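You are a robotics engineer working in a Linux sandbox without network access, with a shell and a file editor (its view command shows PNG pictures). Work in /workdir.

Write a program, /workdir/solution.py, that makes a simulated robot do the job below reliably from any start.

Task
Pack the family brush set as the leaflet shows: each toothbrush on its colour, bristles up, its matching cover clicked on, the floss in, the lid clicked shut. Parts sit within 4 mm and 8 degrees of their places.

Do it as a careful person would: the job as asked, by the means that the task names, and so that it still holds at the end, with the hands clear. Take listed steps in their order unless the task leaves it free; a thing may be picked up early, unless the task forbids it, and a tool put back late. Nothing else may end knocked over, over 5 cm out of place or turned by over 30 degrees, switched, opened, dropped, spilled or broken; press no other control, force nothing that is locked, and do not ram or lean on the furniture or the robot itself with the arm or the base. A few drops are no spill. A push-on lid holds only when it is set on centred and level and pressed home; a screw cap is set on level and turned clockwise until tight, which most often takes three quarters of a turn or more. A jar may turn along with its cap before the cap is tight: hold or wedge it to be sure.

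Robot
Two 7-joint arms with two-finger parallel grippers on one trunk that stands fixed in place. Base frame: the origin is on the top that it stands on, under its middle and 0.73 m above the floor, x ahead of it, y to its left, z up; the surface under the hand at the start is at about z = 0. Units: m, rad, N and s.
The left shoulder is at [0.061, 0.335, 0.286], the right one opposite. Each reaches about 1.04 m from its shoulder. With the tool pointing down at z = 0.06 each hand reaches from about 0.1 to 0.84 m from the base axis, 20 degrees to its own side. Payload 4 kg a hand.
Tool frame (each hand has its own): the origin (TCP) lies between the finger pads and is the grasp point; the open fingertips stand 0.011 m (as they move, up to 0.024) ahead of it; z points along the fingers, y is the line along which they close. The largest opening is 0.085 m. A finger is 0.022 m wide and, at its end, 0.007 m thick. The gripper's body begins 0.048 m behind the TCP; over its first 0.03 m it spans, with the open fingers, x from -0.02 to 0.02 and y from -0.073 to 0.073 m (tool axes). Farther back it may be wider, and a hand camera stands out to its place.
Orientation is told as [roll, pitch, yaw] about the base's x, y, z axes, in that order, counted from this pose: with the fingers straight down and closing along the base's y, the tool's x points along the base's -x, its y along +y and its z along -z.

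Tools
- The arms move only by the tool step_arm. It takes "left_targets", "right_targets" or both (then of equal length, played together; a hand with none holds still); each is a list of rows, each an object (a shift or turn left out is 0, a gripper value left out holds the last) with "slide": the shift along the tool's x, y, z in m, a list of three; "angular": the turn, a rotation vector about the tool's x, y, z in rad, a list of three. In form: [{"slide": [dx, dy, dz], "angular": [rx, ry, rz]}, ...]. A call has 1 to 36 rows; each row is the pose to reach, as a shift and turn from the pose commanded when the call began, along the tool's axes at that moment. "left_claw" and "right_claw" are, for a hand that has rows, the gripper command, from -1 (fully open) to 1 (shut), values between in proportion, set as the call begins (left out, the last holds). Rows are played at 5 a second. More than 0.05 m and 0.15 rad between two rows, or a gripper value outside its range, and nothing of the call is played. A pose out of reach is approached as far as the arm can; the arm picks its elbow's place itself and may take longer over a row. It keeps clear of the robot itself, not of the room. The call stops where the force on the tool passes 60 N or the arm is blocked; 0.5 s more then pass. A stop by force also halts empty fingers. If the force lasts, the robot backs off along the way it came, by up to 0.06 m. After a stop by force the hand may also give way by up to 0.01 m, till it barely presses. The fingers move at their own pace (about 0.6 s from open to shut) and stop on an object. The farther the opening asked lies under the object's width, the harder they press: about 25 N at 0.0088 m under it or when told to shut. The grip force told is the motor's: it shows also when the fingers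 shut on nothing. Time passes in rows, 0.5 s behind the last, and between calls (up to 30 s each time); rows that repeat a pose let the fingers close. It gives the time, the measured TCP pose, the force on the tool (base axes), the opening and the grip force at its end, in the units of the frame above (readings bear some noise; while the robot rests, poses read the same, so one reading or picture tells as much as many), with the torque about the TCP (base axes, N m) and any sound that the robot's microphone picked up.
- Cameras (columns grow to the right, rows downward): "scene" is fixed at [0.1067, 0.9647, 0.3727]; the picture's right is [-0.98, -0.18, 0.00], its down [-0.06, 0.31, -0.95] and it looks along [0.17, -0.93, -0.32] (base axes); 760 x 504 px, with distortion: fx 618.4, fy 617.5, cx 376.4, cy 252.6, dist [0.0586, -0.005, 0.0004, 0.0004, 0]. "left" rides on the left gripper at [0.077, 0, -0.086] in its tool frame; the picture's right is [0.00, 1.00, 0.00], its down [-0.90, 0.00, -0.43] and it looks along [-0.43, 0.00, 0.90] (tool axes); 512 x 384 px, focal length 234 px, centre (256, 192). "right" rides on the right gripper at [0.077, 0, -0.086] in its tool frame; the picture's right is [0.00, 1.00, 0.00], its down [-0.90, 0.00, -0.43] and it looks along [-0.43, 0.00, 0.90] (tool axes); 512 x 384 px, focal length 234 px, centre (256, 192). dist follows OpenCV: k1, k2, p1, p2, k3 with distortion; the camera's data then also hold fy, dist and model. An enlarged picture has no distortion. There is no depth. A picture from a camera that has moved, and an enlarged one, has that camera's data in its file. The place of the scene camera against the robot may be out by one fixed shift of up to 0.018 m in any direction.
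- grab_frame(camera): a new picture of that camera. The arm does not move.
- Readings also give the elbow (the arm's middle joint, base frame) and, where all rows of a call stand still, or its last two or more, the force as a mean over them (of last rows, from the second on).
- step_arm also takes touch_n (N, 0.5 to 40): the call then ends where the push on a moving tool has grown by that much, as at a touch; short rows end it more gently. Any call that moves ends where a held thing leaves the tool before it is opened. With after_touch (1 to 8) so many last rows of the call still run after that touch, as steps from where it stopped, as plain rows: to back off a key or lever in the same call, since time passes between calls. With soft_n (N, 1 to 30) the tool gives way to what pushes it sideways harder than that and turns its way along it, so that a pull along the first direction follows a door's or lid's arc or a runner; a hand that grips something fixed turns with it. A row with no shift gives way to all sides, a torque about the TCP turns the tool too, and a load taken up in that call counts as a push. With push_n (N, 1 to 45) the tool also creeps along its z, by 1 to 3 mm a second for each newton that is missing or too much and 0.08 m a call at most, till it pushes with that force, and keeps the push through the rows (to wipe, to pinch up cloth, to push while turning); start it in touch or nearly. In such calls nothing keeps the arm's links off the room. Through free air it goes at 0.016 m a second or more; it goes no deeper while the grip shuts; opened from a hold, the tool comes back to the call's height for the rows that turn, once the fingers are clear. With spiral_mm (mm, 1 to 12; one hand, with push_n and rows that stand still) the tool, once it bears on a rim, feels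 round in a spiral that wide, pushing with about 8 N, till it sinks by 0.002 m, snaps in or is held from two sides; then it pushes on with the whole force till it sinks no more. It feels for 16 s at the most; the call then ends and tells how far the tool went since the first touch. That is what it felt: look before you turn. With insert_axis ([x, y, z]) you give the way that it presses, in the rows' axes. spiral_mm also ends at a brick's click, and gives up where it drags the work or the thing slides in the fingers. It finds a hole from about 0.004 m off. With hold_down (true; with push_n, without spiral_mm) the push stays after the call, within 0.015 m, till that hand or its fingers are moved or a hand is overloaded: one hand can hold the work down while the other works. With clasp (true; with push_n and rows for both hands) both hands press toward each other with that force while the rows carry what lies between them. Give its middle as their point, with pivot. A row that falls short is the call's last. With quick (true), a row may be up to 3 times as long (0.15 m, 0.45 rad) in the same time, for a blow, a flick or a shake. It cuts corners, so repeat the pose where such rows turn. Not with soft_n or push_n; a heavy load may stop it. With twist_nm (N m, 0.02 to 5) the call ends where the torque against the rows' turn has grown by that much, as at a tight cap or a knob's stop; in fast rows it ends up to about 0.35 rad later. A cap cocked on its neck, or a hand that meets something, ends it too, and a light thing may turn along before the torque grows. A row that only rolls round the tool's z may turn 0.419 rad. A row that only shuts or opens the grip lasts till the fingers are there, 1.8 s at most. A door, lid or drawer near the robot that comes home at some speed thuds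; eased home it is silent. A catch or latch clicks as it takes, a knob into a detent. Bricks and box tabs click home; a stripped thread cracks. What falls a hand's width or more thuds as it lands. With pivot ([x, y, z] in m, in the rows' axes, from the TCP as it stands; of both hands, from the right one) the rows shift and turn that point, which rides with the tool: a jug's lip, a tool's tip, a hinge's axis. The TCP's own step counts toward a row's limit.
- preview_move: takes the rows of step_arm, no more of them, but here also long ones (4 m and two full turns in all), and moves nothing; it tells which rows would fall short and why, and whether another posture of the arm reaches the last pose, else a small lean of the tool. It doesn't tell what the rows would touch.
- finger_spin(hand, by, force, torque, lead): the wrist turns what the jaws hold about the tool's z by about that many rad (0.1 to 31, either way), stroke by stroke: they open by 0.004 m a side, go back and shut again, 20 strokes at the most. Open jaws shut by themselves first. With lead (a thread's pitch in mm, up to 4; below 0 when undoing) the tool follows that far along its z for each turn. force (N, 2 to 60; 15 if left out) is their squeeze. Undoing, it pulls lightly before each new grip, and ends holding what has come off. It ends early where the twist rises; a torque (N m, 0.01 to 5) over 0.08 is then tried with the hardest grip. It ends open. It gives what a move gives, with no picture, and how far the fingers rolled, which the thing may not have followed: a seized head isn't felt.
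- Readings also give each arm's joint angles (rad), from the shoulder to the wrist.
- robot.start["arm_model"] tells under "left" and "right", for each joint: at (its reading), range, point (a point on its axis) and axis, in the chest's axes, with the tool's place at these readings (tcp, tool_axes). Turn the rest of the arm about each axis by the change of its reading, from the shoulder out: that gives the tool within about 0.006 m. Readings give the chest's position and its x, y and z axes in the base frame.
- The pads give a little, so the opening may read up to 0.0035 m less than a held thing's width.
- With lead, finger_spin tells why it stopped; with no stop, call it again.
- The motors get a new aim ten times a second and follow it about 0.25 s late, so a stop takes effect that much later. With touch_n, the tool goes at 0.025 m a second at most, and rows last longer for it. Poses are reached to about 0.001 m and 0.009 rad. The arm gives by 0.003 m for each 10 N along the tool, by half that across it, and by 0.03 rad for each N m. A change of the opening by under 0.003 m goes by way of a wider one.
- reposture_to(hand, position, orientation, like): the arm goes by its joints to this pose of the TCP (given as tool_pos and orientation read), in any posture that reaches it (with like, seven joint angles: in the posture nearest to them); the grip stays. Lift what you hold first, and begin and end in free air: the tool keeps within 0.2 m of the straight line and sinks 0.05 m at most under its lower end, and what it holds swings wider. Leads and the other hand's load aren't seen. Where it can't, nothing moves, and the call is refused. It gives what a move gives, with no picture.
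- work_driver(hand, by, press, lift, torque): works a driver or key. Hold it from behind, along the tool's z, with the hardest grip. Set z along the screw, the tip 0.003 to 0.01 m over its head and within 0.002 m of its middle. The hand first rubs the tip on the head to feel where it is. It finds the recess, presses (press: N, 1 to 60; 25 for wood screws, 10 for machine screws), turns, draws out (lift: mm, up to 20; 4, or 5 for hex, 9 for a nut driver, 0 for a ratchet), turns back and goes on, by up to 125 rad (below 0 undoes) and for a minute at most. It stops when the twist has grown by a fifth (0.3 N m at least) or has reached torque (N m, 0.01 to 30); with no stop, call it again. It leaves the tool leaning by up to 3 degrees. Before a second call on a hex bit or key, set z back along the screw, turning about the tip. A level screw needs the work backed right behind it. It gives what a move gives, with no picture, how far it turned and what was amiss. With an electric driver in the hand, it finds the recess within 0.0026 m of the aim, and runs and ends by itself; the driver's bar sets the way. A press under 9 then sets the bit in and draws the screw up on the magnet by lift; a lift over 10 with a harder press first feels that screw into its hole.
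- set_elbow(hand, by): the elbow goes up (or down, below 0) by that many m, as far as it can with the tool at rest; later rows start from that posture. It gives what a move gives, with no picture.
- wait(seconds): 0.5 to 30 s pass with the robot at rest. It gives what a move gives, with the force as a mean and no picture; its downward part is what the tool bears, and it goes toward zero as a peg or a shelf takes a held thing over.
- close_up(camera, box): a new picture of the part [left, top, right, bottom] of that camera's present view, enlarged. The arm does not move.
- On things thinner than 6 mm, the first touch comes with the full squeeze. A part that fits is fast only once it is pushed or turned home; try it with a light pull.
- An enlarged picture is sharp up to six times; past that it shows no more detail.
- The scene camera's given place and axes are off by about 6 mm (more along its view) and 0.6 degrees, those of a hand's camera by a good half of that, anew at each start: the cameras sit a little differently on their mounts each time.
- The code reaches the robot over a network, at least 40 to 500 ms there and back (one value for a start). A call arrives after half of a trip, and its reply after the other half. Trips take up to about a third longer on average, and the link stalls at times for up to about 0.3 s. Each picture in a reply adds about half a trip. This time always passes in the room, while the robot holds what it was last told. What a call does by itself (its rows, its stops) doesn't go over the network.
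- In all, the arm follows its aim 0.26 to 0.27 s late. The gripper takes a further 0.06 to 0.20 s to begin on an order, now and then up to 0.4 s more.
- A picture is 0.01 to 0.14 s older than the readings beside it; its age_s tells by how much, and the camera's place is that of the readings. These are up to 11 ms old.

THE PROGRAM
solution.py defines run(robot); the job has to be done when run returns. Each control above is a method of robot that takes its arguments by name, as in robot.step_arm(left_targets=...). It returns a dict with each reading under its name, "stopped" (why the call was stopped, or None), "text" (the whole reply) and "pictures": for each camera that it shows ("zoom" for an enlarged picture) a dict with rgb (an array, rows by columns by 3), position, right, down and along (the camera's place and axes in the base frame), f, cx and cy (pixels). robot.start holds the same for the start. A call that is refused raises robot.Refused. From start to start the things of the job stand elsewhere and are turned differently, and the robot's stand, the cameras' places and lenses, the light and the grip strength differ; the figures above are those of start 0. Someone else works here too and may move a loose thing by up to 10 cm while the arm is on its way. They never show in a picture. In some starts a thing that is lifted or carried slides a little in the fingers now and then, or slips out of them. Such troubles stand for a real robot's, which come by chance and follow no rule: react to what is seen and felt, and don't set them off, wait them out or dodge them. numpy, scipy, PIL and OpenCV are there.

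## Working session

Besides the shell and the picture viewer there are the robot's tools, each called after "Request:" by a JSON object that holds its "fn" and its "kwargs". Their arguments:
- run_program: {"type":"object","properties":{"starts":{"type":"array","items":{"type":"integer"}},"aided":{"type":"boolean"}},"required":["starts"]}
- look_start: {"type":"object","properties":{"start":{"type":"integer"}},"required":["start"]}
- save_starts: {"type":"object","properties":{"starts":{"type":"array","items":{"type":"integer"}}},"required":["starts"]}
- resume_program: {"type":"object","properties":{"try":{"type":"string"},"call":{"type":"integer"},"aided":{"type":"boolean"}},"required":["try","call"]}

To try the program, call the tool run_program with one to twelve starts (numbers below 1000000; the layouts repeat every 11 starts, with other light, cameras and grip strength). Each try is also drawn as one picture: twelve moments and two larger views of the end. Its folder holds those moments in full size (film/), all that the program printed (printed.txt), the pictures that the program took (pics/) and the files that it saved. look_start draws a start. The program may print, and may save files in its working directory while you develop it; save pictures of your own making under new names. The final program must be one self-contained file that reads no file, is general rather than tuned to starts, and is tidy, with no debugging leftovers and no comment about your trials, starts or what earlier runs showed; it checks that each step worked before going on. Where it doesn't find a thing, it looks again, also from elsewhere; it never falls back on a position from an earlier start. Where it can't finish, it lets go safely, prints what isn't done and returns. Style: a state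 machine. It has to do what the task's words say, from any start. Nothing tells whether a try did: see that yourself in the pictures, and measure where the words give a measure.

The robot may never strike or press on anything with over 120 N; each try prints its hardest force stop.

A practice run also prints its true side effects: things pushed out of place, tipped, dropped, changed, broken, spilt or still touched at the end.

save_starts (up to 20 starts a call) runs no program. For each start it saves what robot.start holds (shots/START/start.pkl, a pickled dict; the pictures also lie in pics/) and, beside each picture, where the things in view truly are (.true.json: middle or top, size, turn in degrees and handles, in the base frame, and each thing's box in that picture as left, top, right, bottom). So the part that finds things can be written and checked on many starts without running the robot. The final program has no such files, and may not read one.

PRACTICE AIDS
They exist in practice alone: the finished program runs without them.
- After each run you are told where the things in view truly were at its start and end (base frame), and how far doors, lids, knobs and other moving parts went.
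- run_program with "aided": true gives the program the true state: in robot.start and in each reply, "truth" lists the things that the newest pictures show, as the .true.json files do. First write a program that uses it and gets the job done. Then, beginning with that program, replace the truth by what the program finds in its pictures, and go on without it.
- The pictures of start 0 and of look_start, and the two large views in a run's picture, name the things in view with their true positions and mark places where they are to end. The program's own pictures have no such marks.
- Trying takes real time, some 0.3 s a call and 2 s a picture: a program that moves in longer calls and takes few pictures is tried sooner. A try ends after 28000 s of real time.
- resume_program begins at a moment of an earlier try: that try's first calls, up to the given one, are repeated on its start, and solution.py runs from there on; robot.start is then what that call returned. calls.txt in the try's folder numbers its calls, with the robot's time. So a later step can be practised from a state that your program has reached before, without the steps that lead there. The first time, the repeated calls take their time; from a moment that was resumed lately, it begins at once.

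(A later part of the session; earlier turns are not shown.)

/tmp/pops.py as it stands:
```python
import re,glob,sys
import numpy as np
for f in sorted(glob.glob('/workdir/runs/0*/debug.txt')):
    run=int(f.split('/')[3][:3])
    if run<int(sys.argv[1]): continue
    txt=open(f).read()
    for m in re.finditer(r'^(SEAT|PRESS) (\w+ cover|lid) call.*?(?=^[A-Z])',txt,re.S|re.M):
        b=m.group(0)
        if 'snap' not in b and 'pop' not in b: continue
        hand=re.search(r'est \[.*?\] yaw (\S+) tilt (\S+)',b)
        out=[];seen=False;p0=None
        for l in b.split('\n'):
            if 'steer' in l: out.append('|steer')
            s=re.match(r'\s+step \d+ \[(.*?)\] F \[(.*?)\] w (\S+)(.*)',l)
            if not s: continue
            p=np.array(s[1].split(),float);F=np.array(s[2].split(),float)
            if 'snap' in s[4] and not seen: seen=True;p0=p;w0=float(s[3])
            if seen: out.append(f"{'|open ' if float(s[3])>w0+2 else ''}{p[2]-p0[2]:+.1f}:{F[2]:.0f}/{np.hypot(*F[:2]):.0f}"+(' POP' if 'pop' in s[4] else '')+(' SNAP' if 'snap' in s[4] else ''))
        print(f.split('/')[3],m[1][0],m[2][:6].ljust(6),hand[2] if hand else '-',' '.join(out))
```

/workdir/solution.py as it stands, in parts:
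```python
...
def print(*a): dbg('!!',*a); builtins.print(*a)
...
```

```bash
cd /workdir && python3 /tmp/pops.py 33; for s in 101 106 109 110; do echo "=== $s"; grep -v "  step" runs/033_start$s/debug.txt | grep -B7 -A9 '^!! Could' | cut -c1-230; done
```

```text
033_start100 S orange 0.1 +0.0:11/1 SNAP +0.6:-0/0 |steer |open +0.6:-1/1
033_start100 S green  0.3 +0.0:12/2 SNAP +0.5:3/1 +0.5:0/0 |steer |open -0.6:1/0
033_start100 S pink c 0.2 +0.0:10/0 SNAP +0.3:4/1 +0.4:2/0 +0.6:-1/1 |steer +0.4:0/1 |open +0.5:0/1
033_start100 S blue c 0.1 +0.0:11/0 SNAP +0.2:4/1 +0.0:0/1 |steer +0.4:0/1 |open +0.3:-1/0
033_start100 S lid    0.9 +0.0:13/2 SNAP +0.0:3/2 +0.1:4/0 +0.1:1/2 |open +0.0:-1/1
033_start101 S orange 0.1 +0.0:8/0 SNAP +0.0:1/1 |steer +0.1:-0/0 |open +0.0:-0/0
033_start101 S green  0.1 +0.0:11/2 SNAP +0.9:0/2 |steer |open +0.4:0/1
033_start101 S pink c 0.1 +0.0:11/1 SNAP +0.7:0/1 |steer |open +0.6:1/1
033_start101 S blue c 0.2 +0.0:8/2 SNAP +0.1:-0/1 |steer |open +0.1:0/1
033_start101 S lid    0.1 +0.0:14/1 SNAP +0.4:-0/1 |open +0.3:-0/0
033_start102 S orange 0.1 +0.0:10/1 SNAP +0.3:5/1 +0.4:1/2 |steer |open +0.4:0/0
033_start102 S green  0.1 +0.0:8/1 SNAP +0.1:4/2 +1.3:-1/1 |steer |open +1.4:0/1
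033_start102 S pink c 0.3 +0.0:9/1 SNAP +0.3:4/2 +0.3:1/0 |steer |open +0.2:0/1
033_start102 S blue c 0.5 +0.0:12/0 SNAP +0.2:4/1 +0.2:1/1 |steer +0.5:1/0 |open +0.4:-0/1
033_start102 S lid    2.4 +0.0:13/2 SNAP +1.2:-2/1 |open +2.7:-0/1
033_start103 S orange 3.0 +0.0:10/2 SNAP +0.4:0/1 |steer |open +0.3:-1/0
033_start103 S green  0.2 +0.0:9/1 SNAP +0.1:4/2 +1.1:-1/0 |steer |open +1.1:1/0
033_start103 S pink c 0.3 +0.0:9/1 SNAP -0.1:1/1 |steer |open -0.2:0/1
033_start103 S blue c 0.2 +0.0:11/2 SNAP +0.3:1/1 |steer |open -0.8:1/1
033_start103 S lid    0.1 +0.0:16/2 SNAP +0.1:0/1 |open -0.7:-0/0
033_start104 S orange 0.2 +0.0:10/1 SNAP +0.4:1/1 |steer |open +0.2:1/1
033_start104 S green  0.2 +0.0:10/1 SNAP +0.2:3/1 +1.2:-0/1 |steer +1.2:-1/1 |open +1.2:0/1
033_start104 S pink c 0.4 +0.0:11/1 SNAP +0.1:1/0 |steer |open +0.0:0/1
033_start104 S blue c 0.2 +0.0:9/1 SNAP +0.1:2/1 +0.3:1/1 |steer |open +0.2:0/1
033_start104 S lid    0.1 +0.0:14/1 SNAP +0.1:4/3 +0.1:0/3 |open -0.9:0/1
033_start105 S orange 0.0 +0.0:8/2 SNAP +0.4:1/2 |steer +0.5:1/1 |open +0.5:-1/0
033_start105 S green  0.1 +0.0:10/1 SNAP +0.5:2/0 +0.7:1/1 |steer |open +0.6:-0/1
033_start105 S pink c 0.1 +0.0:10/2 SNAP +0.2:4/1 +0.6:1/1 |steer +0.2:0/1 |open +0.2:-0/0
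033_start105 S blue c 0.1 +0.0:8/1 SNAP +0.3:5/1 +0.6:1/1 |steer |open +0.4:-0/1 POP
033_start105 P blue c - +0.0:11/1 SNAP +0.6:5/1 +1.1:3/2 +1.1:3/1 +2.0:-1/1
033_start105 S lid    0.4 +0.0:16/3 SNAP +0.0:0/3 |open -0.2:-0/1
033_start106 S orange 0.1 +0.0:8/0 SNAP +0.1:3/1 +1.2:-1/0 |steer |open +1.2:0/1
033_start106 S green  0.2 +0.0:8/1 SNAP +0.3:1/1 |steer |open +0.3:1/1
033_start106 S pink c 0.2 +0.0:9/1 SNAP +0.2:1/0 |steer |open +0.1:0/0
033_start106 S blue c 0.7 +0.0:11/2 SNAP +0.2:3/1 +0.4:0/1 |steer |open +0.5:-0/0
033_start106 S lid    0.3 +0.0:15/3 SNAP +0.0:4/1 +0.1:3/3 +0.2:-2/1 |open +0.4:-0/1
033_start107 S orange 0.6 +0.0:10/1 SNAP +0.2:1/1 |steer +0.1:0/0 |open +0.1:-1/1
033_start107 S green  0.1 +0.0:9/1 SNAP +0.2:2/0 +0.3:1/1 |steer |open +0.3:1/1
033_start107 S pink c 0.2 +0.0:10/1 SNAP +0.2:1/1 |steer |open +0.2:0/1
033_start107 S blue c 0.2 +0.0:9/1 SNAP +0.0:2/1 +0.1:2/0 +0.9:-0/0 |steer |open +0.8:-1/0
033_start107 S lid    0.3 +0.0:16/2 SNAP +0.0:0/1 |open -0.1:-1/0
033_start108 S orange 0.3 +0.0:9/1 SNAP +0.1:1/1 |steer |open +0.2:-0/1
033_start108 S green  0.1 +0.0:6/1 SNAP +0.3:2/0 +1.1:-1/1 |steer |open +1.1:-0/0
033_start108 S pink c 0.1 +0.0:12/2 SNAP +0.3:1/0 |steer +0.3:1/1 POP |open +0.0:-0/1 SNAP
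033_start108 S blue c 0.1 +0.0:13/3 SNAP +0.4:-0/1 |steer |open +0.3:-1/1
033_start108 S lid    0.5 +0.0:19/4 SNAP +0.1:5/2 +0.4:-0/4 |open +0.3:1/2
033_start109 S orange 0.2 +0.0:12/2 SNAP +1.0:0/0 |steer |open +1.0:0/1
033_start109 S green  0.2 +0.0:11/1 SNAP +0.2:3/0 +0.3:0/1 |steer |open +0.4:-0/1
033_start109 S pink c 0.0 +0.0:8/1 SNAP +0.1:3/1 +1.1:0/0 |steer +0.8:-1/1 |open +0.9:-0/1
033_start109 S blue c 0.1 +0.0:11/1 SNAP +0.4:2/3 +1.6:4/1 POP +1.8:1/0 |open +1.7:0/1
033_start109 P blue c - +0.0:10/1 SNAP +0.2:1/1
033_start109 S lid    0.4 +0.0:13/1 SNAP +0.1:5/1 +0.1:1/3 |open -0.7:0/0
033_start110 S orange 0.2 +0.0:10/1 SNAP +0.3:0/1 |steer |open +0.3:-0/0
033_start110 S green  0.4 +0.0:8/1 SNAP +0.1:4/2 +0.8:-0/1 |steer |open +0.8:-0/0
033_start110 S pink c 0.2 +0.0:10/1 SNAP +0.4:0/0 |steer |open +0.4:-1/0
033_start110 S blue c 0.4 +0.0:9/1 SNAP +0.2:3/2 +0.3:1/1 |steer +0.4:0/1 |open +0.3:-0/1
033_start110 S lid    0.1 +0.0:15/2 SNAP +0.0:0/0 |open +0.0:-0/1
=== 101
   in hand: chosen [-0.1 -0.7 -0.3] rot [-0. -0.  0.] ['1.00', '1.00', '1.00', '1.00'] slid [-0.1 -0.5 -0.6] rot [-1.1 -0.   0.1] pic 86 est [ 283.3 -105.1   57. ] yaw 90.4 tilt 0.1 TRUE [ 283. -105.   57.] yaw 91.0 tilt 0
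VERIFY pink cover call 477 t 628
   unwind right [0.11, 0.199, -0.84, 2.257, 0.408, 0.646, -0.897] [-1.086, 0.23, 0.033, 1.553, -0.007, 1.361, 0.009] 5
   verify covered pink brush pics [87, 88, 89] seat[-1.4  0.8  0. ] rot [-0.  -0.   0.1] share 0.91/436 TRUE [307. -32.  26.] yaw -90.0 tilt 0
   plan right cost 2.0 grip [ 0.   0.3 21.9] z [0.0, 0.26, -0.97] x [-0.0, -0.97, -0.26] w 36 open 46 to [410.3   9.8  17.3] yaw 0.0 tilt 0.0 (2 calls)
PICK blue cover call 493 t 645
   pick blue cover pics [90] [ 0.3 -0.1 -0. ] rot [-0.  -0.  -0.1] share 0.90/106 TRUE [154. -23.   7.] yaw 69.0 tilt 0 bias [ 0.  -0.3 -0. ]
!! Could not take it (blue cover): the fingers met something
RECOVER blue cover call 499 t 655
SEARCH blue cover call 501 t 658
   examine blue cover pics [91, 92, 93] [154.1 -23.3   6.4] yaw 69.5 tilt 0.0 share 0.97/348 TRUE [154. -23.   7.] yaw 69.0 tilt 0
   plan right cost 2.0 grip [-0.   0.3 21.9] z [-0.0, 0.26, -0.97] x [-0.0, 0.97, 0.26] w 36 open 46 to [410.3   9.8  17.3] yaw 0.0 tilt 0.0 (2 calls)
PICK blue cover call 515 t 674
   pick blue cover pics [94] [ 0.2 -0.1 -0. ] rot [0. 0. 0.] share 1.00/110 TRUE [154. -23.   7.] yaw 69.0 tilt 0 bias [-0.7 -0.5  0.3]
SET_ASIDE blue cover call 523 t 686
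SEARCH blue cover call 528 t 696
   examine blue cover pics [95, 96, 97] [409.7  11.2  16.3] yaw -179.2 tilt 0.0 share 0.84/354 TRUE [410.  11.  17.] yaw 1.0 tilt 0
=== 106
      preview 141 ['right_targets'] (row 18: the arm would meet the other arm; short by 0.029 m and 0.0 rad; no clear posture reaches the last pose from her
      preview 142 ['right_targets'] (row 14: the arm would meet the other arm; short by 0.033 m and 0.0 rad; no clear posture reaches the last pose from her
      preview 143 ['right_targets'] (row 20: the arm would meet the other arm; short by 0.032 m and 0.0 rad; no clear posture reaches the last pose from her
      preview 144 ['right_targets'] (row 14: the arm would meet the other arm; short by 0.031 m and 0.0 rad; no clear posture reaches the last pose from her
      preview 145 ['right_targets'] (row 20: the arm would meet the other arm; short by 0.03 m and 0.0 rad; no clear posture reaches the last pose from here
      preview 146 ['right_targets'] (row 14: the arm would meet the other arm; short by 0.028 m and 0.0 rad; no clear posture reaches the last pose from her
      preview 147 ['right_targets'] (row 20: the arm would meet the other arm; short by 0.028 m and 0.0 rad; no clear posture reaches the last pose from her
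!! Could not find a part and measure how it lies (green brush): the right arm has no free way
RECOVER green brush call 147 t 179
SEARCH green brush call 148 t 185
      preview 149 ['right_targets'] (row 10: the arm would meet the other arm; short by 0.019 m and 0.0 rad; no clear posture reaches the last pose from her
      preview 150 ['right_targets'] (row 16: the arm would meet the other arm; short by 0.019 m and 0.0 rad; no clear posture reaches the last pose from her
   examine green brush pics [21, 22, 23] [165.6 378.9  25.9] yaw 89.9 tilt 0.0 share 0.93/859 TRUE [165. 379.  26.] yaw -90.0 tilt 0
SEARCH pink brush call 160 t 192
   examine pink brush pics [24, 25, 26] [315.5 378.5  26.6] yaw 89.9 tilt 0.0 share 0.91/889 TRUE [315. 379.  26.] yaw -90.0 tilt 0
SEARCH blue brush call 170 t 203
   examine blue brush pics [27, 28, 29] [215.6 378.7  26.3] yaw 90.0 tilt 0.0 share 0.89/876 TRUE [215. 379.  26.] yaw -90.0 tilt 0
=== 109
   in hand: chosen [-0.  -0.5 -0.2] rot [-0.  0. -0.] ['1.00', '1.00', '1.00', '0.99'] slid [-0.  -0.5 -0.2] rot [-0.6  0.  -0. ] pic 69 est [225.6  93.8  57.5] yaw 90.1 tilt 0.2 TRUE [225.  94.  58.] yaw -90.0 tilt 0
VERIFY orange cover call 362 t 428
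   verify covered orange brush pics [70, 71, 72] seat[ 0.3 -0.2 -0.4] rot [0. 0. 0.] share 0.91/414 TRUE [248. 170.  26.] yaw -90.0 tilt 0
   plan left cost 0.0 grip [ 0.   0.  25.1] z [0.0, 0.0, -1.0] x [-0.0, -1.0, 0.0] w 36 open 52 SEAT (2 calls)
PICK green cover call 374 t 435
   unwind left [1.292, 0.162, 0.705, 2.264, 0.065, 0.822, -2.037] [-1.054, 0.223, 0.07, 1.559, -0.014, 1.356, 0.021] 9
   pick green cover pics [73] [ 0.1  0.4 -0. ] rot [ 0. -0.  0.] share 1.00/112 TRUE [435. 388.  17.] yaw -12.0 tilt 0 bias [-0.1 -0.9  0.2]
!! Could not take it (green cover): the fingers closed to 0.0 mm
RECOVER green cover call 386 t 457
SEARCH green cover call 388 t 460
   examine green cover pics [74, 75, 76] [435.7 387.2  16.5] yaw -12.3 tilt 90.0 share 0.00/299 TRUE [389. 462.  17.] yaw 20.0 tilt 0
   examine green cover pics [79, 80, 81] [390.1 461.1  16.5] yaw 20.4 tilt 0.0 share 0.98/332 TRUE [389. 462.  17.] yaw 20.0 tilt 0
   plan left cost 0.0 grip [ 0.   0.  25.1] z [0.0, 0.0, -1.0] x [-0.0, -1.0, 0.0] w 36 open 52 SEAT (2 calls)
PICK green cover call 418 t 478
   pick green cover pics [82] [ 0.  -0.1 -0. ] rot [ 0. -0.  0.] share 1.00/111 TRUE [389. 462.  17.] yaw 20.0 tilt 0 bias [ 0.7 -0.7  0.3]
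SEAT green cover call 427 t 489
   look_at_brush green brush pics [83] [0.4 0.1 0. ] rot [-0.  0.  0.] share 0.82/153 
=== 110
   look_at_brush orange brush pics [72] [-0.2  0.1  0. ] rot [-0.  -0.   0.1] share 0.95/164 
   in hand: chosen [-0.   0.2  0.1] rot [ 0. -0.  0.] ['0.99', '1.00', '0.99', '1.00'] slid [-0.   0.2  0. ] rot [-0. -0.  0.] pic 73 est [223.9  94.5  56.9] yaw 90.4 tilt 0.2 TRUE [224.  94.  58.] yaw -90.0 tilt 1
VERIFY orange cover call 397 t 578
   verify covered orange brush pics [74, 75, 76] seat[ 1.5  0.5 -0.3] rot [ 0.  -0.   0.2] share 0.88/413 TRUE [248. 171.  26.] yaw -90.0 tilt 0
   plan left cost 0.0 grip [ 0.   0.  25.1] z [0.0, 0.0, -1.0] x [-0.0, -1.0, 0.0] w 36 open 52 SEAT (2 calls)
PICK green cover call 410 t 589
   pick green cover pics [77] [-0.4  0.3 -0. ] rot [ 0.  0. -0.] share 1.00/111 TRUE [417. 235.  17.] yaw 87.0 tilt 0 bias [ 0.4 -0.2  0.2]
!! Could not take it (green cover): the fingers closed to 0.0 mm
RECOVER green cover call 418 t 602
SEARCH green cover call 420 t 606
   examine green cover pics [78, 79, 80] [417.7 235.6  16.1] yaw 87.3 tilt 90.0 share 0.00/286 TRUE [400. 139.  17.] yaw 89.0 tilt 0
   unwind left [1.267, 0.215, 0.881, 2.079, 0.005, 0.962, -1.791] [-1.079, 0.225, 0.042, 1.559, -0.009, 1.354, 0.01] 9
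   examine green cover pics [83, 84, 85] [400.9 139.4  16. ] yaw 89.3 tilt 0.0 share 0.97/344 TRUE [400. 139.  17.] yaw 89.0 tilt 0
   plan left cost 0.0 grip [ 0.   0.  25.1] z [0.0, 0.0, -1.0] x [-0.0, -1.0, 0.0] w 36 open 52 SEAT (2 calls)
PICK green cover call 453 t 643
   pick green cover pics [86] [-0.1  0.5 -0. ] rot [ 0. -0. -0.] share 1.00/111 TRUE [400. 139.  17.] yaw 89.0 tilt 0 bias [ 0.4 -0.4 -0.2]
SEAT green cover call 461 t 657
```

```bash
cd /workdir && ./build final && cp solution.py keep/final_1.py && wc solution.py && awk 'length>125 {print FILENAME": "FNR": "length}' solution.py; python3 - <<'E'
import ast,re,collections
src=open('/workdir/solution.py').read(); t=ast.parse(src)
defs=set()
for n in ast.walk(t):
    if isinstance(n,(ast.FunctionDef,ast.ClassDef)): defs.add(n.name)
    if isinstance(n,ast.Name) and isinstance(n.ctx,ast.Store): defs.add(n.id)
    if isinstance(n,ast.Attribute) and isinstance(n.ctx,ast.Store): defs.add(n.attr)
    if isinstance(n,ast.arg): defs.add(n.arg)
    if isinstance(n,ast.alias): defs.add((n.asname or n.name))
loads=collections.Counter()
for n in ast.walk(t):
    if isinstance(n,ast.Name) and isinstance(n.ctx,ast.Load): loads[n.id]+=1
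    if isinstance(n,ast.Attribute) and isinstance(n.ctx,ast.Load): loads[n.attr]+=1
print('unused:',sorted(d for d in defs if not loads[d]))
for f in ast.walk(t):
    if isinstance(f,ast.FunctionDef):
        st={n.id for n in ast.walk(f) if isinstance(n,ast.Name) and isinstance(n.ctx,ast.Store)}|{a.arg for a in f.args.args}
        ld={n.id for n in ast.walk(f) if isinstance(n,ast.Name) and isinstance(n.ctx,ast.Load)}
        u=st-ld-{'_','self'}
        if u: print(f.name,u)
E
grep -n -i -E "truth|open\(|pickle|debug|trial|start [0-9]|sleep" solution.py; grep -n "#" solution.py | cut -c1-170
```

```text
 1820 10620 91178 solution.py
unused: ['_', '__init__', 'choose', 'devise', 'finish', 'hand_over', 'make_room', 'pick', 'search', 'survey', 'verify']
27:# ---------------------------------------------------------------------------------------------------- geometry
145:# ------------------------------------------------------------------------------------------- the set, as convex pieces
210:# Along the handle: place, width, underside, top.
251:# ------------------------------------------------------------------------------------------------------ vision
253:# For each tint: its range of hues in degrees, its least saturation in shade and in light, and its least brightness.
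258:# Whether a tint may be lost against a backdrop; under the clear lid, orange and pink look much like maroon.
598:# ------------------------------------------------------------------------------------------------ room and arms
606:GIVE = np.array([0.15, 0.15, 0.4]) * MM     # of the tool, for each newton
863:        # The camera's place tells the tool's pose more exactly than the tool's own readings do.
892:# ------------------------------------------------------------------------------------------ parts and their grips
950:    patch: np.ndarray   # the box in which it shows its tint
951:    height: float       # of that box, while the part lies about
952:    leans: list         # how it may lie, apart from half turns
953:    grips: list         # with which it is packed
954:    entry: float        # how far above its seat it may first touch something
955:    top: tuple          # where along it, and how high above its middle, fingertips can press on it
956:    force: float        # with which it is seated
957:    turning: tuple = ()  # grips with which it is turned over by setting it down
958:    rolling: tuple = ()  # grips with which it is turned over by passing it to the other hand
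993:             packing_grips(lengthwise(36), (0,), (-2.5,), (0, 0.1, 0.2)),   # between two covers, a finger would jam
1009:    seat: np.ndarray            # in the case's frame
1010:    brush: "Part" = None        # the brush that a cover belongs on
1011:    pose: np.ndarray = None     # where it was last seen, if it is believed to be there still
1012:    hint: np.ndarray = None     # where to look for it first otherwise
1014:    trapped: bool = False       # no grip has reached it where it lies
1015:    pressed: bool = False       # with the fingertips, since it was last put down
1019:    tried: tuple = ()           # the arms that have gone for it, each with the pose of its tool
1072:# ---------------------------------------------------------------------------------- the work cell: going and looking
1075:POSTS = ((96, 150), (56, 600))      # widths and heights; higher up, the arms keep clear of the robot by themselves
1077:GOOD_FIT, FAIR_FIT = 0.7, 0.55     # a fair fit will do where it agrees with what was expected
1251:        # In its own seat, a part may not stand out from the case's colours.
1305:# ---------------------------------------------------------------------------------------------------- planning
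1324:    onward: "Plan" = None   # of the other hand, if that takes the part over at the target
1336:        self.refused = []   # arms, each with the tool's pose at the start of a move and perhaps at its end
1470:# ------------------------------------------------------------------------------------------------------ the job
1502:        self.held = None        # the part's pose in the tool's frame, while it is in the hand
1600:        # A lid that has not clicked is better set aside, so that what lies under it can be checked.
1731:            # The brush lies loosely in its lane and now goes with the cover, so both can be centred.
```

Request:
{"fn": "run_program", "kwargs": {"starts": [41,42,43,44,45,46,47,48,49,50,51]}}

```text
start 41: the program ran to its end; ended at 928 s after 612 calls; force stops 0; side effects: none; picture: runs/034_start41/film.png
truly, at the start (base frame, m): blue toothbrush middle [0.265, 0.329, 0.026], turned -90.0 degrees; pink toothbrush middle [0.365, 0.329, 0.026], turned -90.0 degrees; green toothbrush middle [0.215, 0.329, 0.026], turned -90.0 degrees; orange toothbrush middle [0.315, 0.329, 0.026], turned -90.0 degrees; floss dispenser middle [0.461, 0.148, 0.016], turned -103.0 degrees; blue head cover middle [0.412, 0.31, 0.017], turned -88.0 degrees; pink head cover middle [0.418, 0.415, 0.017], turned -43.0 degrees; green head cover middle [0.456, -0.058, 0.015], turned 45.0 degrees; orange head cover middle [0.439, -0.141, 0.017], turned -4.0 degrees; brush case lid middle [0.244, -0.273, 0.031], turned 80.0 degrees; brush set board middle [0.31, 0.07, 0.012], turned -90.0 degrees; brush case middle [0.275, 0.07, 0.019], turned -90.0 degrees; brush set leaflet middle [0.61, 0.146, 0.133], turned -90.0 degrees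; slip printer middle [0.425, 0.84, 0.064], turned -90.0 degrees; blue plug middle [0.258, 0.772, 0.006], turned -90.0 degrees
truly, at the end (base frame, m): blue toothbrush middle [0.339, 0.069, 0.026], turned -90.0 degrees; pink toothbrush middle [0.308, 0.069, 0.026], turned -90.0 degrees; green toothbrush middle [0.279, 0.069, 0.026], turned -90.0 degrees; orange toothbrush middle [0.249, 0.069, 0.026], turned -90.0 degrees; floss dispenser middle [0.214, 0.07, 0.023], turned -90.0 degrees; blue head cover middle [0.339, -0.008, 0.028], turned -90.0 degrees; pink head cover middle [0.308, -0.008, 0.028], turned 90.0 degrees; green head cover middle [0.279, -0.008, 0.028], turned -90.0 degrees; orange head cover middle [0.249, -0.007, 0.028], turned 91.0 degrees; brush case lid middle [0.276, 0.07, 0.036], turned 90.0 degrees; blue plug middle [0.258, 0.772, 0.006], turned -90.0 degrees; slip printer middle [0.425, 0.84, 0.064], turned -90.0 degrees
The set is packed and the lid has clicked shut.

start 42: the program ran to its end; ended at 692 s after 629 calls; force stops 0; side effects: none; picture: runs/034_start42/film.png
truly, at the start (base frame, m): blue toothbrush middle [0.265, 0.429, 0.026], turned -90.0 degrees; pink toothbrush middle [0.365, 0.429, 0.026], turned -90.0 degrees; green toothbrush middle [0.215, 0.429, 0.026], turned -90.0 degrees; orange toothbrush middle [0.315, 0.429, 0.026], turned -90.0 degrees; floss dispenser middle [0.108, 0.106, 0.009], turned 70.0 degrees; blue head cover middle [0.389, 0.308, 0.017], turned 94.0 degrees; pink head cover middle [0.435, 0.349, 0.017], turned 7.0 degrees; green head cover middle [0.398, -0.014, 0.017], turned -116.0 degrees; orange head cover middle [0.418, -0.081, 0.017], turned 27.0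 degrees; brush case lid middle [0.241, -0.113, 0.032], turned -15.0 degrees; brush case middle [0.275, 0.17, 0.019], turned -90.0 degrees; brush set board middle [0.31, 0.17, 0.012], turned -90.0 degrees; brush set leaflet middle [0.598, 0.207, 0.133], turned -95.0 degrees; slip printer middle [0.425, 0.94, 0.064], turned -90.0 degrees; blue plug middle [0.258, 0.872, 0.006], turned -90.0 degrees
truly, at the end (base frame, m): blue toothbrush middle [0.337, 0.168, 0.026], turned -90.0 degrees; pink toothbrush middle [0.308, 0.168, 0.026], turned -91.0 degrees; green toothbrush middle [0.278, 0.17, 0.026], turned -91.0 degrees; orange toothbrush middle [0.247, 0.169, 0.026], turned -90.0 degrees; floss dispenser middle [0.214, 0.169, 0.023], turned -90.0 degrees; blue head cover middle [0.337, 0.091, 0.028], turned 90.0 degrees; pink head cover middle [0.306, 0.091, 0.028], turned 90.0 degrees; green head cover middle [0.277, 0.094, 0.028], turned 90.0 degrees; orange head cover middle [0.248, 0.093, 0.028], turned -90.0 degrees; brush case lid middle [0.275, 0.169, 0.036], turned 90.0 degrees; blue plug middle [0.258, 0.872, 0.006], turned -90.0 degrees; slip printer middle [0.425, 0.94, 0.064], turned -90.0 degrees
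The set is packed and the lid has clicked shut.

start 43: the program ran to its end; ended at 1117 s after 755 calls; force stops 0; side effects: none; picture: runs/034_start43/film.png
truly, at the start (base frame, m): blue toothbrush middle [0.265, 0.429, 0.026], turned -90.0 degrees; pink toothbrush middle [0.365, 0.429, 0.026], turned -90.0 degrees; green toothbrush middle [0.215, 0.429, 0.026], turned -90.0 degrees; orange toothbrush middle [0.315, 0.429, 0.026], turned -90.0 degrees; floss dispenser middle [0.172, 0.471, 0.019], turned 107.0 degrees; blue head cover middle [0.229, -0.144, 0.017], turned 131.0 degrees; pink head cover middle [0.465, 0.446, 0.011], turned -60.0 degrees; green head cover middle [0.435, 0.388, 0.017], turned -12.0 degrees; orange head cover middle [0.302, 0.038, 0.017], turned -13.0 degrees; brush case lid middle [0.358, -0.119, 0.032], turned -89.0 degrees; brush case middle [0.275, 0.17, 0.019], turned -90.0 degrees; brush set board middle [0.31, 0.17, 0.012], turned -90.0 degrees; brush set leaflet middle [0.613, 0.217, 0.133], turned -90.0 degrees; slip printer middle [0.425, 0.94, 0.064], turned -90.0 degrees
truly, at the end (base frame, m): blue toothbrush middle [0.339, 0.169, 0.026], turned -90.0 degrees; pink toothbrush middle [0.308, 0.17, 0.026], turned -90.0 degrees; green toothbrush middle [0.278, 0.167, 0.026], turned -90.0 degrees; orange toothbrush middle [0.248, 0.168, 0.026], turned -90.0 degrees; floss dispenser middle [0.215, 0.169, 0.023], turned -90.0 degrees; blue head cover middle [0.339, 0.092, 0.028], turned -89.0 degrees; pink head cover middle [0.307, 0.093, 0.028], turned 91.0 degrees; green head cover middle [0.279, 0.09, 0.028], turned 90.0 degrees; orange head cover middle [0.249, 0.091, 0.028],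 turned -90.0 degrees; brush case lid middle [0.275, 0.169, 0.036], turned -90.0 degrees
Could not put it in its place and press it home (green brush): stopped in row 8 (right hand): the held thing left the tool; the commanded pose is now the measured one
Could not take it (green cover): the fingers closed to 0.0 mm
Could not put it in its place and press it home (lid): stopped in row 1 (right hand): the held thing left the tool; the commanded pose is now the measured one
The set is packed and the lid has clicked shut.

start 44: the program ran to its end; ended at 826 s after 705 calls; force stops 0; side effects: none; picture: runs/034_start44/film.png
truly, at the start (base frame, m): blue toothbrush middle [0.265, 0.429, 0.026], turned -90.0 degrees; pink toothbrush middle [0.365, 0.429, 0.026], turned -90.0 degrees; green toothbrush middle [0.215, 0.429, 0.026], turned -90.0 degrees; orange toothbrush middle [0.315, 0.429, 0.026], turned -90.0 degrees; floss dispenser middle [0.433, 0.367, 0.019], turned -70.0 degrees; blue head cover middle [0.149, 0.122, 0.01], turned 140.0 degrees; pink head cover middle [0.456, 0.171, 0.015], turned 127.0 degrees; green head cover middle [0.417, 0.235, 0.017], turned 87.0 degrees; orange head cover middle [0.164, 0.023, 0.015], turned 177.0 degrees; brush case lid middle [0.345, -0.161, 0.032], turned 28.0 degrees; brush set leaflet middle [0.606, 0.216, 0.133], turned -87.0 degrees; brush set board middle [0.31, 0.17, 0.012], turned -90.0 degrees; brush case middle [0.275, 0.17, 0.019], turned -90.0 degrees; slip printer middle [0.425, 0.94, 0.064], turned -90.0 degrees; blue plug middle [0.258, 0.872, 0.006], turned -90.0 degrees
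truly, at the end (base frame, m): blue toothbrush middle [0.338, 0.17, 0.026], turned -90.0 degrees; pink toothbrush middle [0.308, 0.17, 0.026], turned -90.0 degrees; green toothbrush middle [0.278, 0.17, 0.026], turned -90.0 degrees; orange toothbrush middle [0.248, 0.169, 0.026], turned -90.0 degrees; floss dispenser middle [0.214, 0.17, 0.023], turned -90.0 degrees; blue head cover middle [0.338, 0.093, 0.028], turned 90.0 degrees; pink head cover middle [0.308, 0.094, 0.028], turned 90.0 degrees; green head cover middle [0.278, 0.093, 0.028], turned 89.0 degrees; orange head cover middle [0.248, 0.092, 0.028], turned -90.0 degrees; brush case lid middle [0.275, 0.17, 0.036], turned -90.0 degrees; blue plug middle [0.258, 0.872, 0.006], turned -90.0 degrees; slip printer middle [0.425, 0.94, 0.064], turned -90.0 degrees
Could not take it (green cover): it is no longer where it was
The set is packed and the lid has clicked shut.

start 45: the program ran to its end; ended at 749 s after 636 calls; force stops 0; side effects: none; picture: runs/034_start45/film.png
truly, at the start (base frame, m): blue toothbrush middle [0.265, 0.429, 0.026], turned -90.0 degrees; pink toothbrush middle [0.365, 0.429, 0.026], turned -90.0 degrees; green toothbrush middle [0.215, 0.429, 0.026], turned -90.0 degrees; orange toothbrush middle [0.315, 0.429, 0.026], turned -90.0 degrees; blue head cover middle [0.42, 0.084, 0.017], turned 29.0 degrees; pink head cover middle [0.455, 0.171, 0.015], turned 133.0 degrees; green head cover middle [0.281, 0.304, 0.017], turned -176.0 degrees; orange head cover middle [0.428, 0.422, 0.017], turned 103.0 degrees; brush case lid middle [0.331, -0.159, 0.032], turned 30.0 degrees; brush case middle [0.275, 0.17, 0.019], turned -90.0 degrees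; brush set board middle [0.31, 0.17, 0.012], turned -90.0 degrees; brush set leaflet middle [0.603, 0.283, 0.133], turned -88.0 degrees
truly, at the end (base frame, m): blue toothbrush middle [0.338, 0.169, 0.026], turned -90.0 degrees; pink toothbrush middle [0.308, 0.169, 0.026], turned -91.0 degrees; green toothbrush middle [0.278, 0.168, 0.026], turned -90.0 degrees; orange toothbrush middle [0.249, 0.168, 0.026], turned -90.0 degrees; floss dispenser middle [0.214, 0.169, 0.023], turned -90.0 degrees; blue head cover middle [0.337, 0.092, 0.028], turned -90.0 degrees; pink head cover middle [0.307, 0.092, 0.028], turned -90.0 degrees; green head cover middle [0.278, 0.091, 0.028], turned -90.0 degrees; orange head cover middle [0.248, 0.091, 0.028], turned -90.0 degrees; brush case lid middle [0.276, 0.169, 0.036], turned 90.0 degrees; blue plug middle [0.258, 0.872, 0.006], turned -90.0 degrees
The set is packed and the lid has clicked shut.

start 46: the program ran to its end; ended at 713 s after 667 calls; force stops 0; side effects: none; picture: runs/034_start46/film.png
truly, at the start (base frame, m): blue toothbrush middle [0.265, 0.229, 0.026], turned -90.0 degrees; pink toothbrush middle [0.365, 0.229, 0.026], turned -90.0 degrees; green toothbrush middle [0.215, 0.229, 0.026], turned -90.0 degrees; orange toothbrush middle [0.315, 0.229, 0.026], turned -90.0 degrees; floss dispenser middle [0.47, 0.226, 0.015], turned 39.0 degrees; green head cover middle [0.456, 0.048, 0.015], turned -33.0 degrees; orange head cover middle [0.447, -0.151, 0.017], turned 132.0 degrees; brush case lid middle [0.359, -0.33, 0.032], turned 94.0 degrees; brush set board middle [0.31, -0.03, 0.012], turned -90.0 degrees; brush case middle [0.275, -0.03, 0.019], turned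 -90.0 degrees; brush set leaflet middle [0.612, -0.035, 0.133], turned -92.0 degrees; slip printer middle [0.425, 0.74, 0.064], turned -90.0 degrees
truly, at the end (base frame, m): blue toothbrush middle [0.337, -0.031, 0.026], turned -90.0 degrees; pink toothbrush middle [0.308, -0.032, 0.026], turned -90.0 degrees; green toothbrush middle [0.278, -0.031, 0.026], turned -89.0 degrees; orange toothbrush middle [0.247, -0.033, 0.026], turned -90.0 degrees; floss dispenser middle [0.213, -0.031, 0.023], turned -90.0 degrees; blue head cover middle [0.337, -0.107, 0.028], turned -90.0 degrees; pink head cover middle [0.308, -0.108, 0.028], turned 91.0 degrees; green head cover middle [0.279, -0.108, 0.028], turned -90.0 degrees; orange head cover middle [0.247, -0.109, 0.028], turned -90.0 degrees; brush case lid middle [0.274, -0.031, 0.036], turned -90.0 degrees
Could not take it (pink cover): it is no longer where it was
The set is packed and the lid has clicked shut.

start 47: the program ran to its end; ended at 922 s after 717 calls; force stops 0; side effects: none; picture: runs/034_start47/film.png
truly, at the start (base frame, m): blue toothbrush middle [0.265, 0.229, 0.026], turned -90.0 degrees; pink toothbrush middle [0.365, 0.229, 0.026], turned -90.0 degrees; green toothbrush middle [0.215, 0.229, 0.026], turned -90.0 degrees; orange toothbrush middle [0.315, 0.229, 0.026], turned -90.0 degrees; floss dispenser middle [0.145, 0.145, 0.014], turned 148.0 degrees; blue head cover middle [0.455, -0.054, 0.015], turned -135.0 degrees; pink head cover middle [0.386, -0.226, 0.017], turned 69.0 degrees; green head cover middle [0.465, -0.226, 0.01], turned 110.0 degrees; orange head cover middle [0.466, 0.199, 0.01], turned 102.0 degrees; brush case lid middle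 [0.248, -0.38, 0.03], turned -164.0 degrees; brush set leaflet middle [0.603, 0.039, 0.133], turned -94.0 degrees; brush set board middle [0.31, -0.03, 0.012], turned -90.0 degrees; brush case middle [0.275, -0.03, 0.019], turned -90.0 degrees; slip printer middle [0.425, 0.74, 0.064], turned -90.0 degrees
truly, at the end (base frame, m): blue toothbrush middle [0.338, -0.03, 0.026], turned -89.0 degrees; pink toothbrush middle [0.308, -0.031, 0.026], turned -90.0 degrees; green toothbrush middle [0.278, -0.03, 0.026], turned -90.0 degrees; orange toothbrush middle [0.247, -0.031, 0.026], turned -91.0 degrees; floss dispenser middle [0.213, -0.03, 0.023], turned -90.0 degrees; blue head cover middle [0.338, -0.106, 0.028], turned 90.0 degrees; pink head cover middle [0.308, -0.107, 0.028], turned 91.0 degrees; green head cover middle [0.278, -0.107, 0.028], turned -90.0 degrees; orange head cover middle [0.246, -0.108, 0.028], turned -90.0 degrees; brush case lid middle [0.275, -0.03, 0.036], turned 90.0 degrees; slip printer middle [0.425, 0.74, 0.064], turned -90.0 degrees
Could not put it in its place and press it home (orange cover): stopped in row 7 (left hand): the held thing left the tool; the commanded pose is now the measured one
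The set is packed and the lid has clicked shut.

start 48: the program ran to its end; ended at 732 s after 645 calls; force stops 0; side effects: none; picture: runs/034_start48/film.png
truly, at the start (base frame, m): blue toothbrush middle [0.265, 0.329, 0.026], turned -90.0 degrees; pink toothbrush middle [0.365, 0.329, 0.026], turned -90.0 degrees; green toothbrush middle [0.215, 0.329, 0.026], turned -90.0 degrees; orange toothbrush middle [0.315, 0.329, 0.026], turned -90.0 degrees; floss dispenser middle [0.413, 0.322, 0.019], turned -21.0 degrees; pink head cover middle [0.41, 0.134, 0.017], turned -144.0 degrees; green head cover middle [0.399, -0.046, 0.017], turned -47.0 degrees; orange head cover middle [0.428, 0.073, 0.017], turned -22.0 degrees; brush case lid middle [0.331, -0.205, 0.032], turned 104.0 degrees; brush set board middle [0.31, 0.07, 0.012], turned -90.0 degrees; brush case middle [0.275, 0.07, 0.019], turned -90.0 degrees; brush set leaflet middle [0.606, 0.052, 0.133], turned -91.0 degrees; slip printer middle [0.425, 0.84, 0.064], turned -90.0 degrees; blue plug middle [0.258, 0.772, 0.006], turned -90.0 degrees
truly, at the end (base frame, m): blue toothbrush middle [0.338, 0.071, 0.026], turned -90.0 degrees; pink toothbrush middle [0.308, 0.07, 0.026], turned -90.0 degrees; green toothbrush middle [0.278, 0.07, 0.026], turned -90.0 degrees; orange toothbrush middle [0.248, 0.072, 0.026], turned -91.0 degrees; floss dispenser middle [0.214, 0.071, 0.023], turned -90.0 degrees; blue head cover middle [0.338, -0.005, 0.028], turned -90.0 degrees; pink head cover middle [0.307, -0.006, 0.028], turned -90.0 degrees; green head cover middle [0.278, -0.006, 0.028], turned 90.0 degrees; orange head cover middle [0.247, -0.005, 0.028], turned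 -90.0 degrees; brush case lid middle [0.275, 0.071, 0.036], turned 90.0 degrees; blue plug middle [0.258, 0.772, 0.006], turned -90.0 degrees; slip printer middle [0.425, 0.84, 0.064], turned -90.0 degrees
Could not put it in its place and press it home (orange cover): stopped in row 10 (right hand): the held thing left the tool; the commanded pose is now the measured one
The set is packed and the lid has clicked shut.

start 49: the program ran to its end; ended at 962 s after 684 calls; force stops 0; side effects: none; picture: runs/034_start49/film.png
truly, at the start (base frame, m): blue toothbrush middle [0.265, 0.329, 0.026], turned -90.0 degrees; pink toothbrush middle [0.365, 0.329, 0.026], turned -90.0 degrees; green toothbrush middle [0.215, 0.329, 0.026], turned -90.0 degrees; orange toothbrush middle [0.315, 0.329, 0.026], turned -90.0 degrees; floss dispenser middle [0.161, 0.242, 0.017], turned -150.0 degrees; blue head cover middle [0.187, -0.12, 0.017], turned 5.0 degrees; pink head cover middle [0.181, 0.354, 0.017], turned -69.0 degrees; green head cover middle [0.334, 0.209, 0.017], turned -13.0 degrees; orange head cover middle [0.466, 0.192, 0.011], turned -65.0 degrees; brush case lid middle [0.36, -0.22, 0.032], turned -85.0 degrees; brush set board middle [0.31, 0.07, 0.012], turned -90.0 degrees; brush case middle [0.275, 0.07, 0.019], turned -90.0 degrees; brush set leaflet middle [0.61, 0.059, 0.133], turned -90.0 degrees; slip printer middle [0.425, 0.84, 0.064], turned -90.0 degrees; blue plug middle [0.258, 0.772, 0.006], turned -90.0 degrees
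truly, at the end (base frame, m): blue toothbrush middle [0.337, 0.071, 0.026], turned -90.0 degrees; pink toothbrush middle [0.307, 0.07, 0.026], turned -90.0 degrees; green toothbrush middle [0.277, 0.07, 0.026], turned -90.0 degrees; orange toothbrush middle [0.247, 0.069, 0.026], turned -90.0 degrees; floss dispenser middle [0.213, 0.071, 0.023], turned -90.0 degrees; blue head cover middle [0.337, -0.006, 0.028], turned 90.0 degrees; pink head cover middle [0.306, -0.007, 0.028], turned 90.0 degrees; green head cover middle [0.277, -0.006, 0.028], turned -90.0 degrees; orange head cover middle [0.247, -0.008, 0.028], turned 90.0 degrees; brush case lid middle [0.274, 0.071, 0.036], turned 90.0 degrees; blue plug middle [0.258, 0.772, 0.006], turned -90.0 degrees; slip printer middle [0.425, 0.84, 0.064], turned -90.0 degrees
The set is packed and the lid has clicked shut.

start 50: the program ran to its end; ended at 981 s after 749 calls; force stops 0; side effects: none; picture: runs/034_start50/film.png
truly, at the start (base frame, m): blue toothbrush middle [0.265, 0.229, 0.026], turned -90.0 degrees; pink toothbrush middle [0.365, 0.229, 0.026], turned -90.0 degrees; green toothbrush middle [0.215, 0.229, 0.026], turned -90.0 degrees; orange toothbrush middle [0.315, 0.229, 0.026], turned -90.0 degrees; floss dispenser middle [0.416, 0.274, 0.019], turned 133.0 degrees; blue head cover middle [0.462, 0.006, 0.01], turned -82.0 degrees; pink head cover middle [0.136, 0.041, 0.007], turned 64.0 degrees; green head cover middle [0.33, -0.168, 0.017], turned -31.0 degrees; orange head cover middle [0.144, -0.112, 0.007], turned -50.0 degrees; brush case lid middle [0.337, -0.358, 0.032], turned 66.0 degrees; slip printer middle [0.425, 0.74, 0.064], turned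 -90.0 degrees; brush set leaflet middle [0.591, -0.004, 0.133], turned -89.0 degrees; brush set board middle [0.31, -0.03, 0.012], turned -90.0 degrees; brush case middle [0.275, -0.03, 0.019], turned -90.0 degrees; blue plug middle [0.258, 0.672, 0.006], turned -90.0 degrees
truly, at the end (base frame, m): blue toothbrush middle [0.338, -0.031, 0.026], turned -90.0 degrees; pink toothbrush middle [0.308, -0.032, 0.026], turned -90.0 degrees; green toothbrush middle [0.279, -0.03, 0.026], turned -90.0 degrees; orange toothbrush middle [0.249, -0.03, 0.026], turned -90.0 degrees; floss dispenser middle [0.214, -0.031, 0.023], turned -91.0 degrees; blue head cover middle [0.339, -0.109, 0.028], turned -90.0 degrees; pink head cover middle [0.308, -0.108, 0.028], turned -90.0 degrees; green head cover middle [0.279, -0.107, 0.028], turned -90.0 degrees; orange head cover middle [0.249, -0.106, 0.028], turned -90.0 degrees; brush case lid middle [0.275, -0.031, 0.036], turned -90.0 degrees; blue plug middle [0.258, 0.672, 0.006], turned -90.0 degrees; slip printer middle [0.425, 0.74, 0.064], turned -90.0 degrees
The set is packed and the lid has clicked shut.

start 51: the program ran to its end; ended at 816 s after 745 calls; force stops 0; side effects: none; picture: runs/034_start51/film.png
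truly, at the start (base frame, m): blue toothbrush middle [0.215, 0.379, 0.026], turned -90.0 degrees; pink toothbrush middle [0.315, 0.379, 0.026], turned -90.0 degrees; green toothbrush middle [0.165, 0.379, 0.026], turned -90.0 degrees; orange toothbrush middle [0.265, 0.379, 0.026], turned -90.0 degrees; floss dispenser middle [0.382, 0.339, 0.019], turned -115.0 degrees; blue head cover middle [0.411, 0.175, 0.013], turned 35.0 degrees; pink head cover middle [0.359, -0.025, 0.017], turned 151.0 degrees; green head cover middle [0.414, 0.127, 0.011], turned -44.0 degrees; orange head cover middle [0.372, 0.456, 0.017], turned -44.0 degrees; brush case lid middle [0.193, -0.116, 0.032], turned -169.0 degrees; brush set leaflet middle [0.557, 0.148, 0.133], turned -87.0 degrees; brush set board middle [0.26, 0.12, 0.012], turned -90.0 degrees; brush case middle [0.225, 0.12, 0.019], turned -90.0 degrees
truly, at the end (base frame, m): blue toothbrush middle [0.288, 0.119, 0.026], turned -90.0 degrees; pink toothbrush middle [0.258, 0.121, 0.026], turned -89.0 degrees; green toothbrush middle [0.228, 0.12, 0.026], turned -90.0 degrees; orange toothbrush middle [0.198, 0.119, 0.026], turned -90.0 degrees; floss dispenser middle [0.164, 0.121, 0.023], turned -90.0 degrees; blue head cover middle [0.289, 0.042, 0.028], turned 90.0 degrees; pink head cover middle [0.259, 0.045, 0.028], turned 91.0 degrees; green head cover middle [0.227, 0.043, 0.028], turned 90.0 degrees; orange head cover middle [0.198, 0.043, 0.028], turned -90.0 degrees; brush case lid middle [0.225, 0.121, 0.036], turned -90.0 degrees; blue plug middle [0.208, 0.822, 0.006], turned -90.0 degrees; slip printer middle [0.375, 0.89, 0.064], turned -90.0 degrees
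Could not find a part and measure how it lies (green brush): the right arm has no free way
Could not find a part and measure how it lies (green brush): the right arm has no free way
The set is packed and the lid has clicked shut.
```

View /workdir/runs/034_start43/film.png

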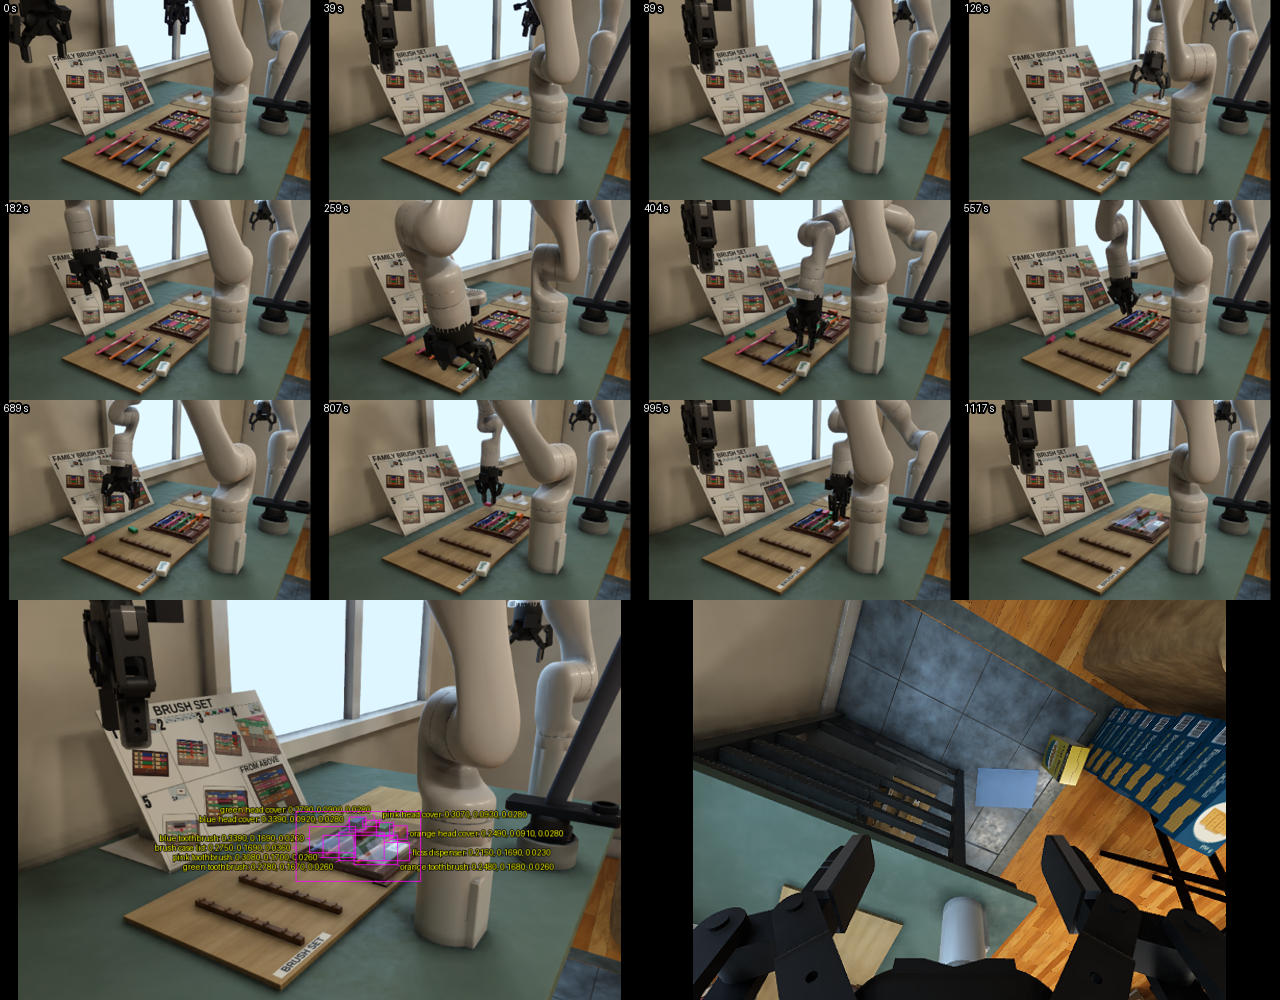

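```bash
cd /workdir && ls runs/034_start43 runs/034_start43/film && ls runs/034_start43/pics | tail -8 && head -c 1500 runs/034_start43/calls.txt
```

```text
runs/034_start43:
calls.txt
film
film.png
pics
printed.txt
solution.py

runs/034_start43/film:
00_0s.png
01_39s.png
02_89s.png
03_126s.png
04_182s.png
05_259s.png
06_404s.png
07_557s.png
08_689s.png
09_807s.png
10_995s.png
11_1117s.png
783_zoom.json
783_zoom.png
802_zoom.json
802_zoom.png
805_zoom.json
805_zoom.png
809_zoom.json
809_zoom.png
1 0.2 s preview_move
2 5.8 s step_arm
3 9.1 s step_arm
4 9.5 s preview_move
5 15.1 s step_arm
6 16.6 s step_arm
7 17.0 s grab_frame
8 17.6 s preview_move
9 20.3 s step_arm
10 20.7 s grab_frame
11 21.4 s preview_move
12 26.5 s step_arm
13 28.4 s set_elbow
14 28.8 s preview_move
15 29.9 s step_arm
16 33.1 s reposture_to
17 33.5 s preview_move
18 38.6 s step_arm
19 39.0 s grab_frame
20 39.6 s preview_move
21 42.4 s step_arm
22 42.8 s grab_frame
23 44.0 s preview_move
24 44.4 s preview_move
25 49.7 s step_arm
26 50.1 s close_up
27 50.7 s preview_move
28 53.0 s step_arm
29 53.5 s close_up
30 54.1 s preview_move
31 54.5 s preview_move
32 57.8 s step_arm
33 58.2 s close_up
34 58.8 s preview_move
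35 61.1 s set_elbow
36 61.5 s preview_move
37 65.6 s step_arm
38 66.0 s close_up
39 68.7 s set_elbow
40 69.1 s preview_move
41 71.3 s step_arm
42 71.7 s close_up
43 72.3 s preview_move
44 72.7 s preview_move
45 75.8 s step_arm
46 76.2 s close_up
47 77.3 s preview_move
48 83.5 s step_arm
49 88.2 s step_arm
50 88.6 s preview_move
51 89.0 s preview_move
52 94.3 s step_arm
53 96.8 s step_arm
54 97.2 s close_up
55 97.9 s preview_move
56 100.2 s step_arm
57 100.6 s close_up
58 101.2 s preview_move
59 101.6 s preview_move
60 105.3 s step_arm
61 105.7 s close_up
62 106.3 s preview_move
63 106.8 s preview_move
64 111.3 s step_arm
65 111.7 s close_up
66 112.3 s preview_move
67 114.4 s step_arm
68 114.8 s close_up
69 115.4 s preview_move
70 115.8 s preview_move
71 118.6 s step_arm
72 119.0 s close_up
7
```

```bash
cd /workdir && python3 - <<'E'
import glob,cv2,numpy as np,re
tiles=[]
for s in range(41,52):
    fs=sorted(glob.glob(f'runs/034_start{s}/pics/*_zoom.png'),key=lambda f:int(re.findall(r'(\d+)_zoom',f)[0]))
    im=cv2.resize(cv2.imread(fs[-2]),(480,360)); cv2.putText(im,str(s),(5,22),0,.8,(255,255,255),2); tiles.append(im)
tiles.append(np.zeros_like(tiles[0]))
cv2.imwrite('/tmp/ends.png',np.vstack([np.hstack(tiles[i:i+4]) for i in (0,4,8)]))
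E
```

```text
(no output)
```

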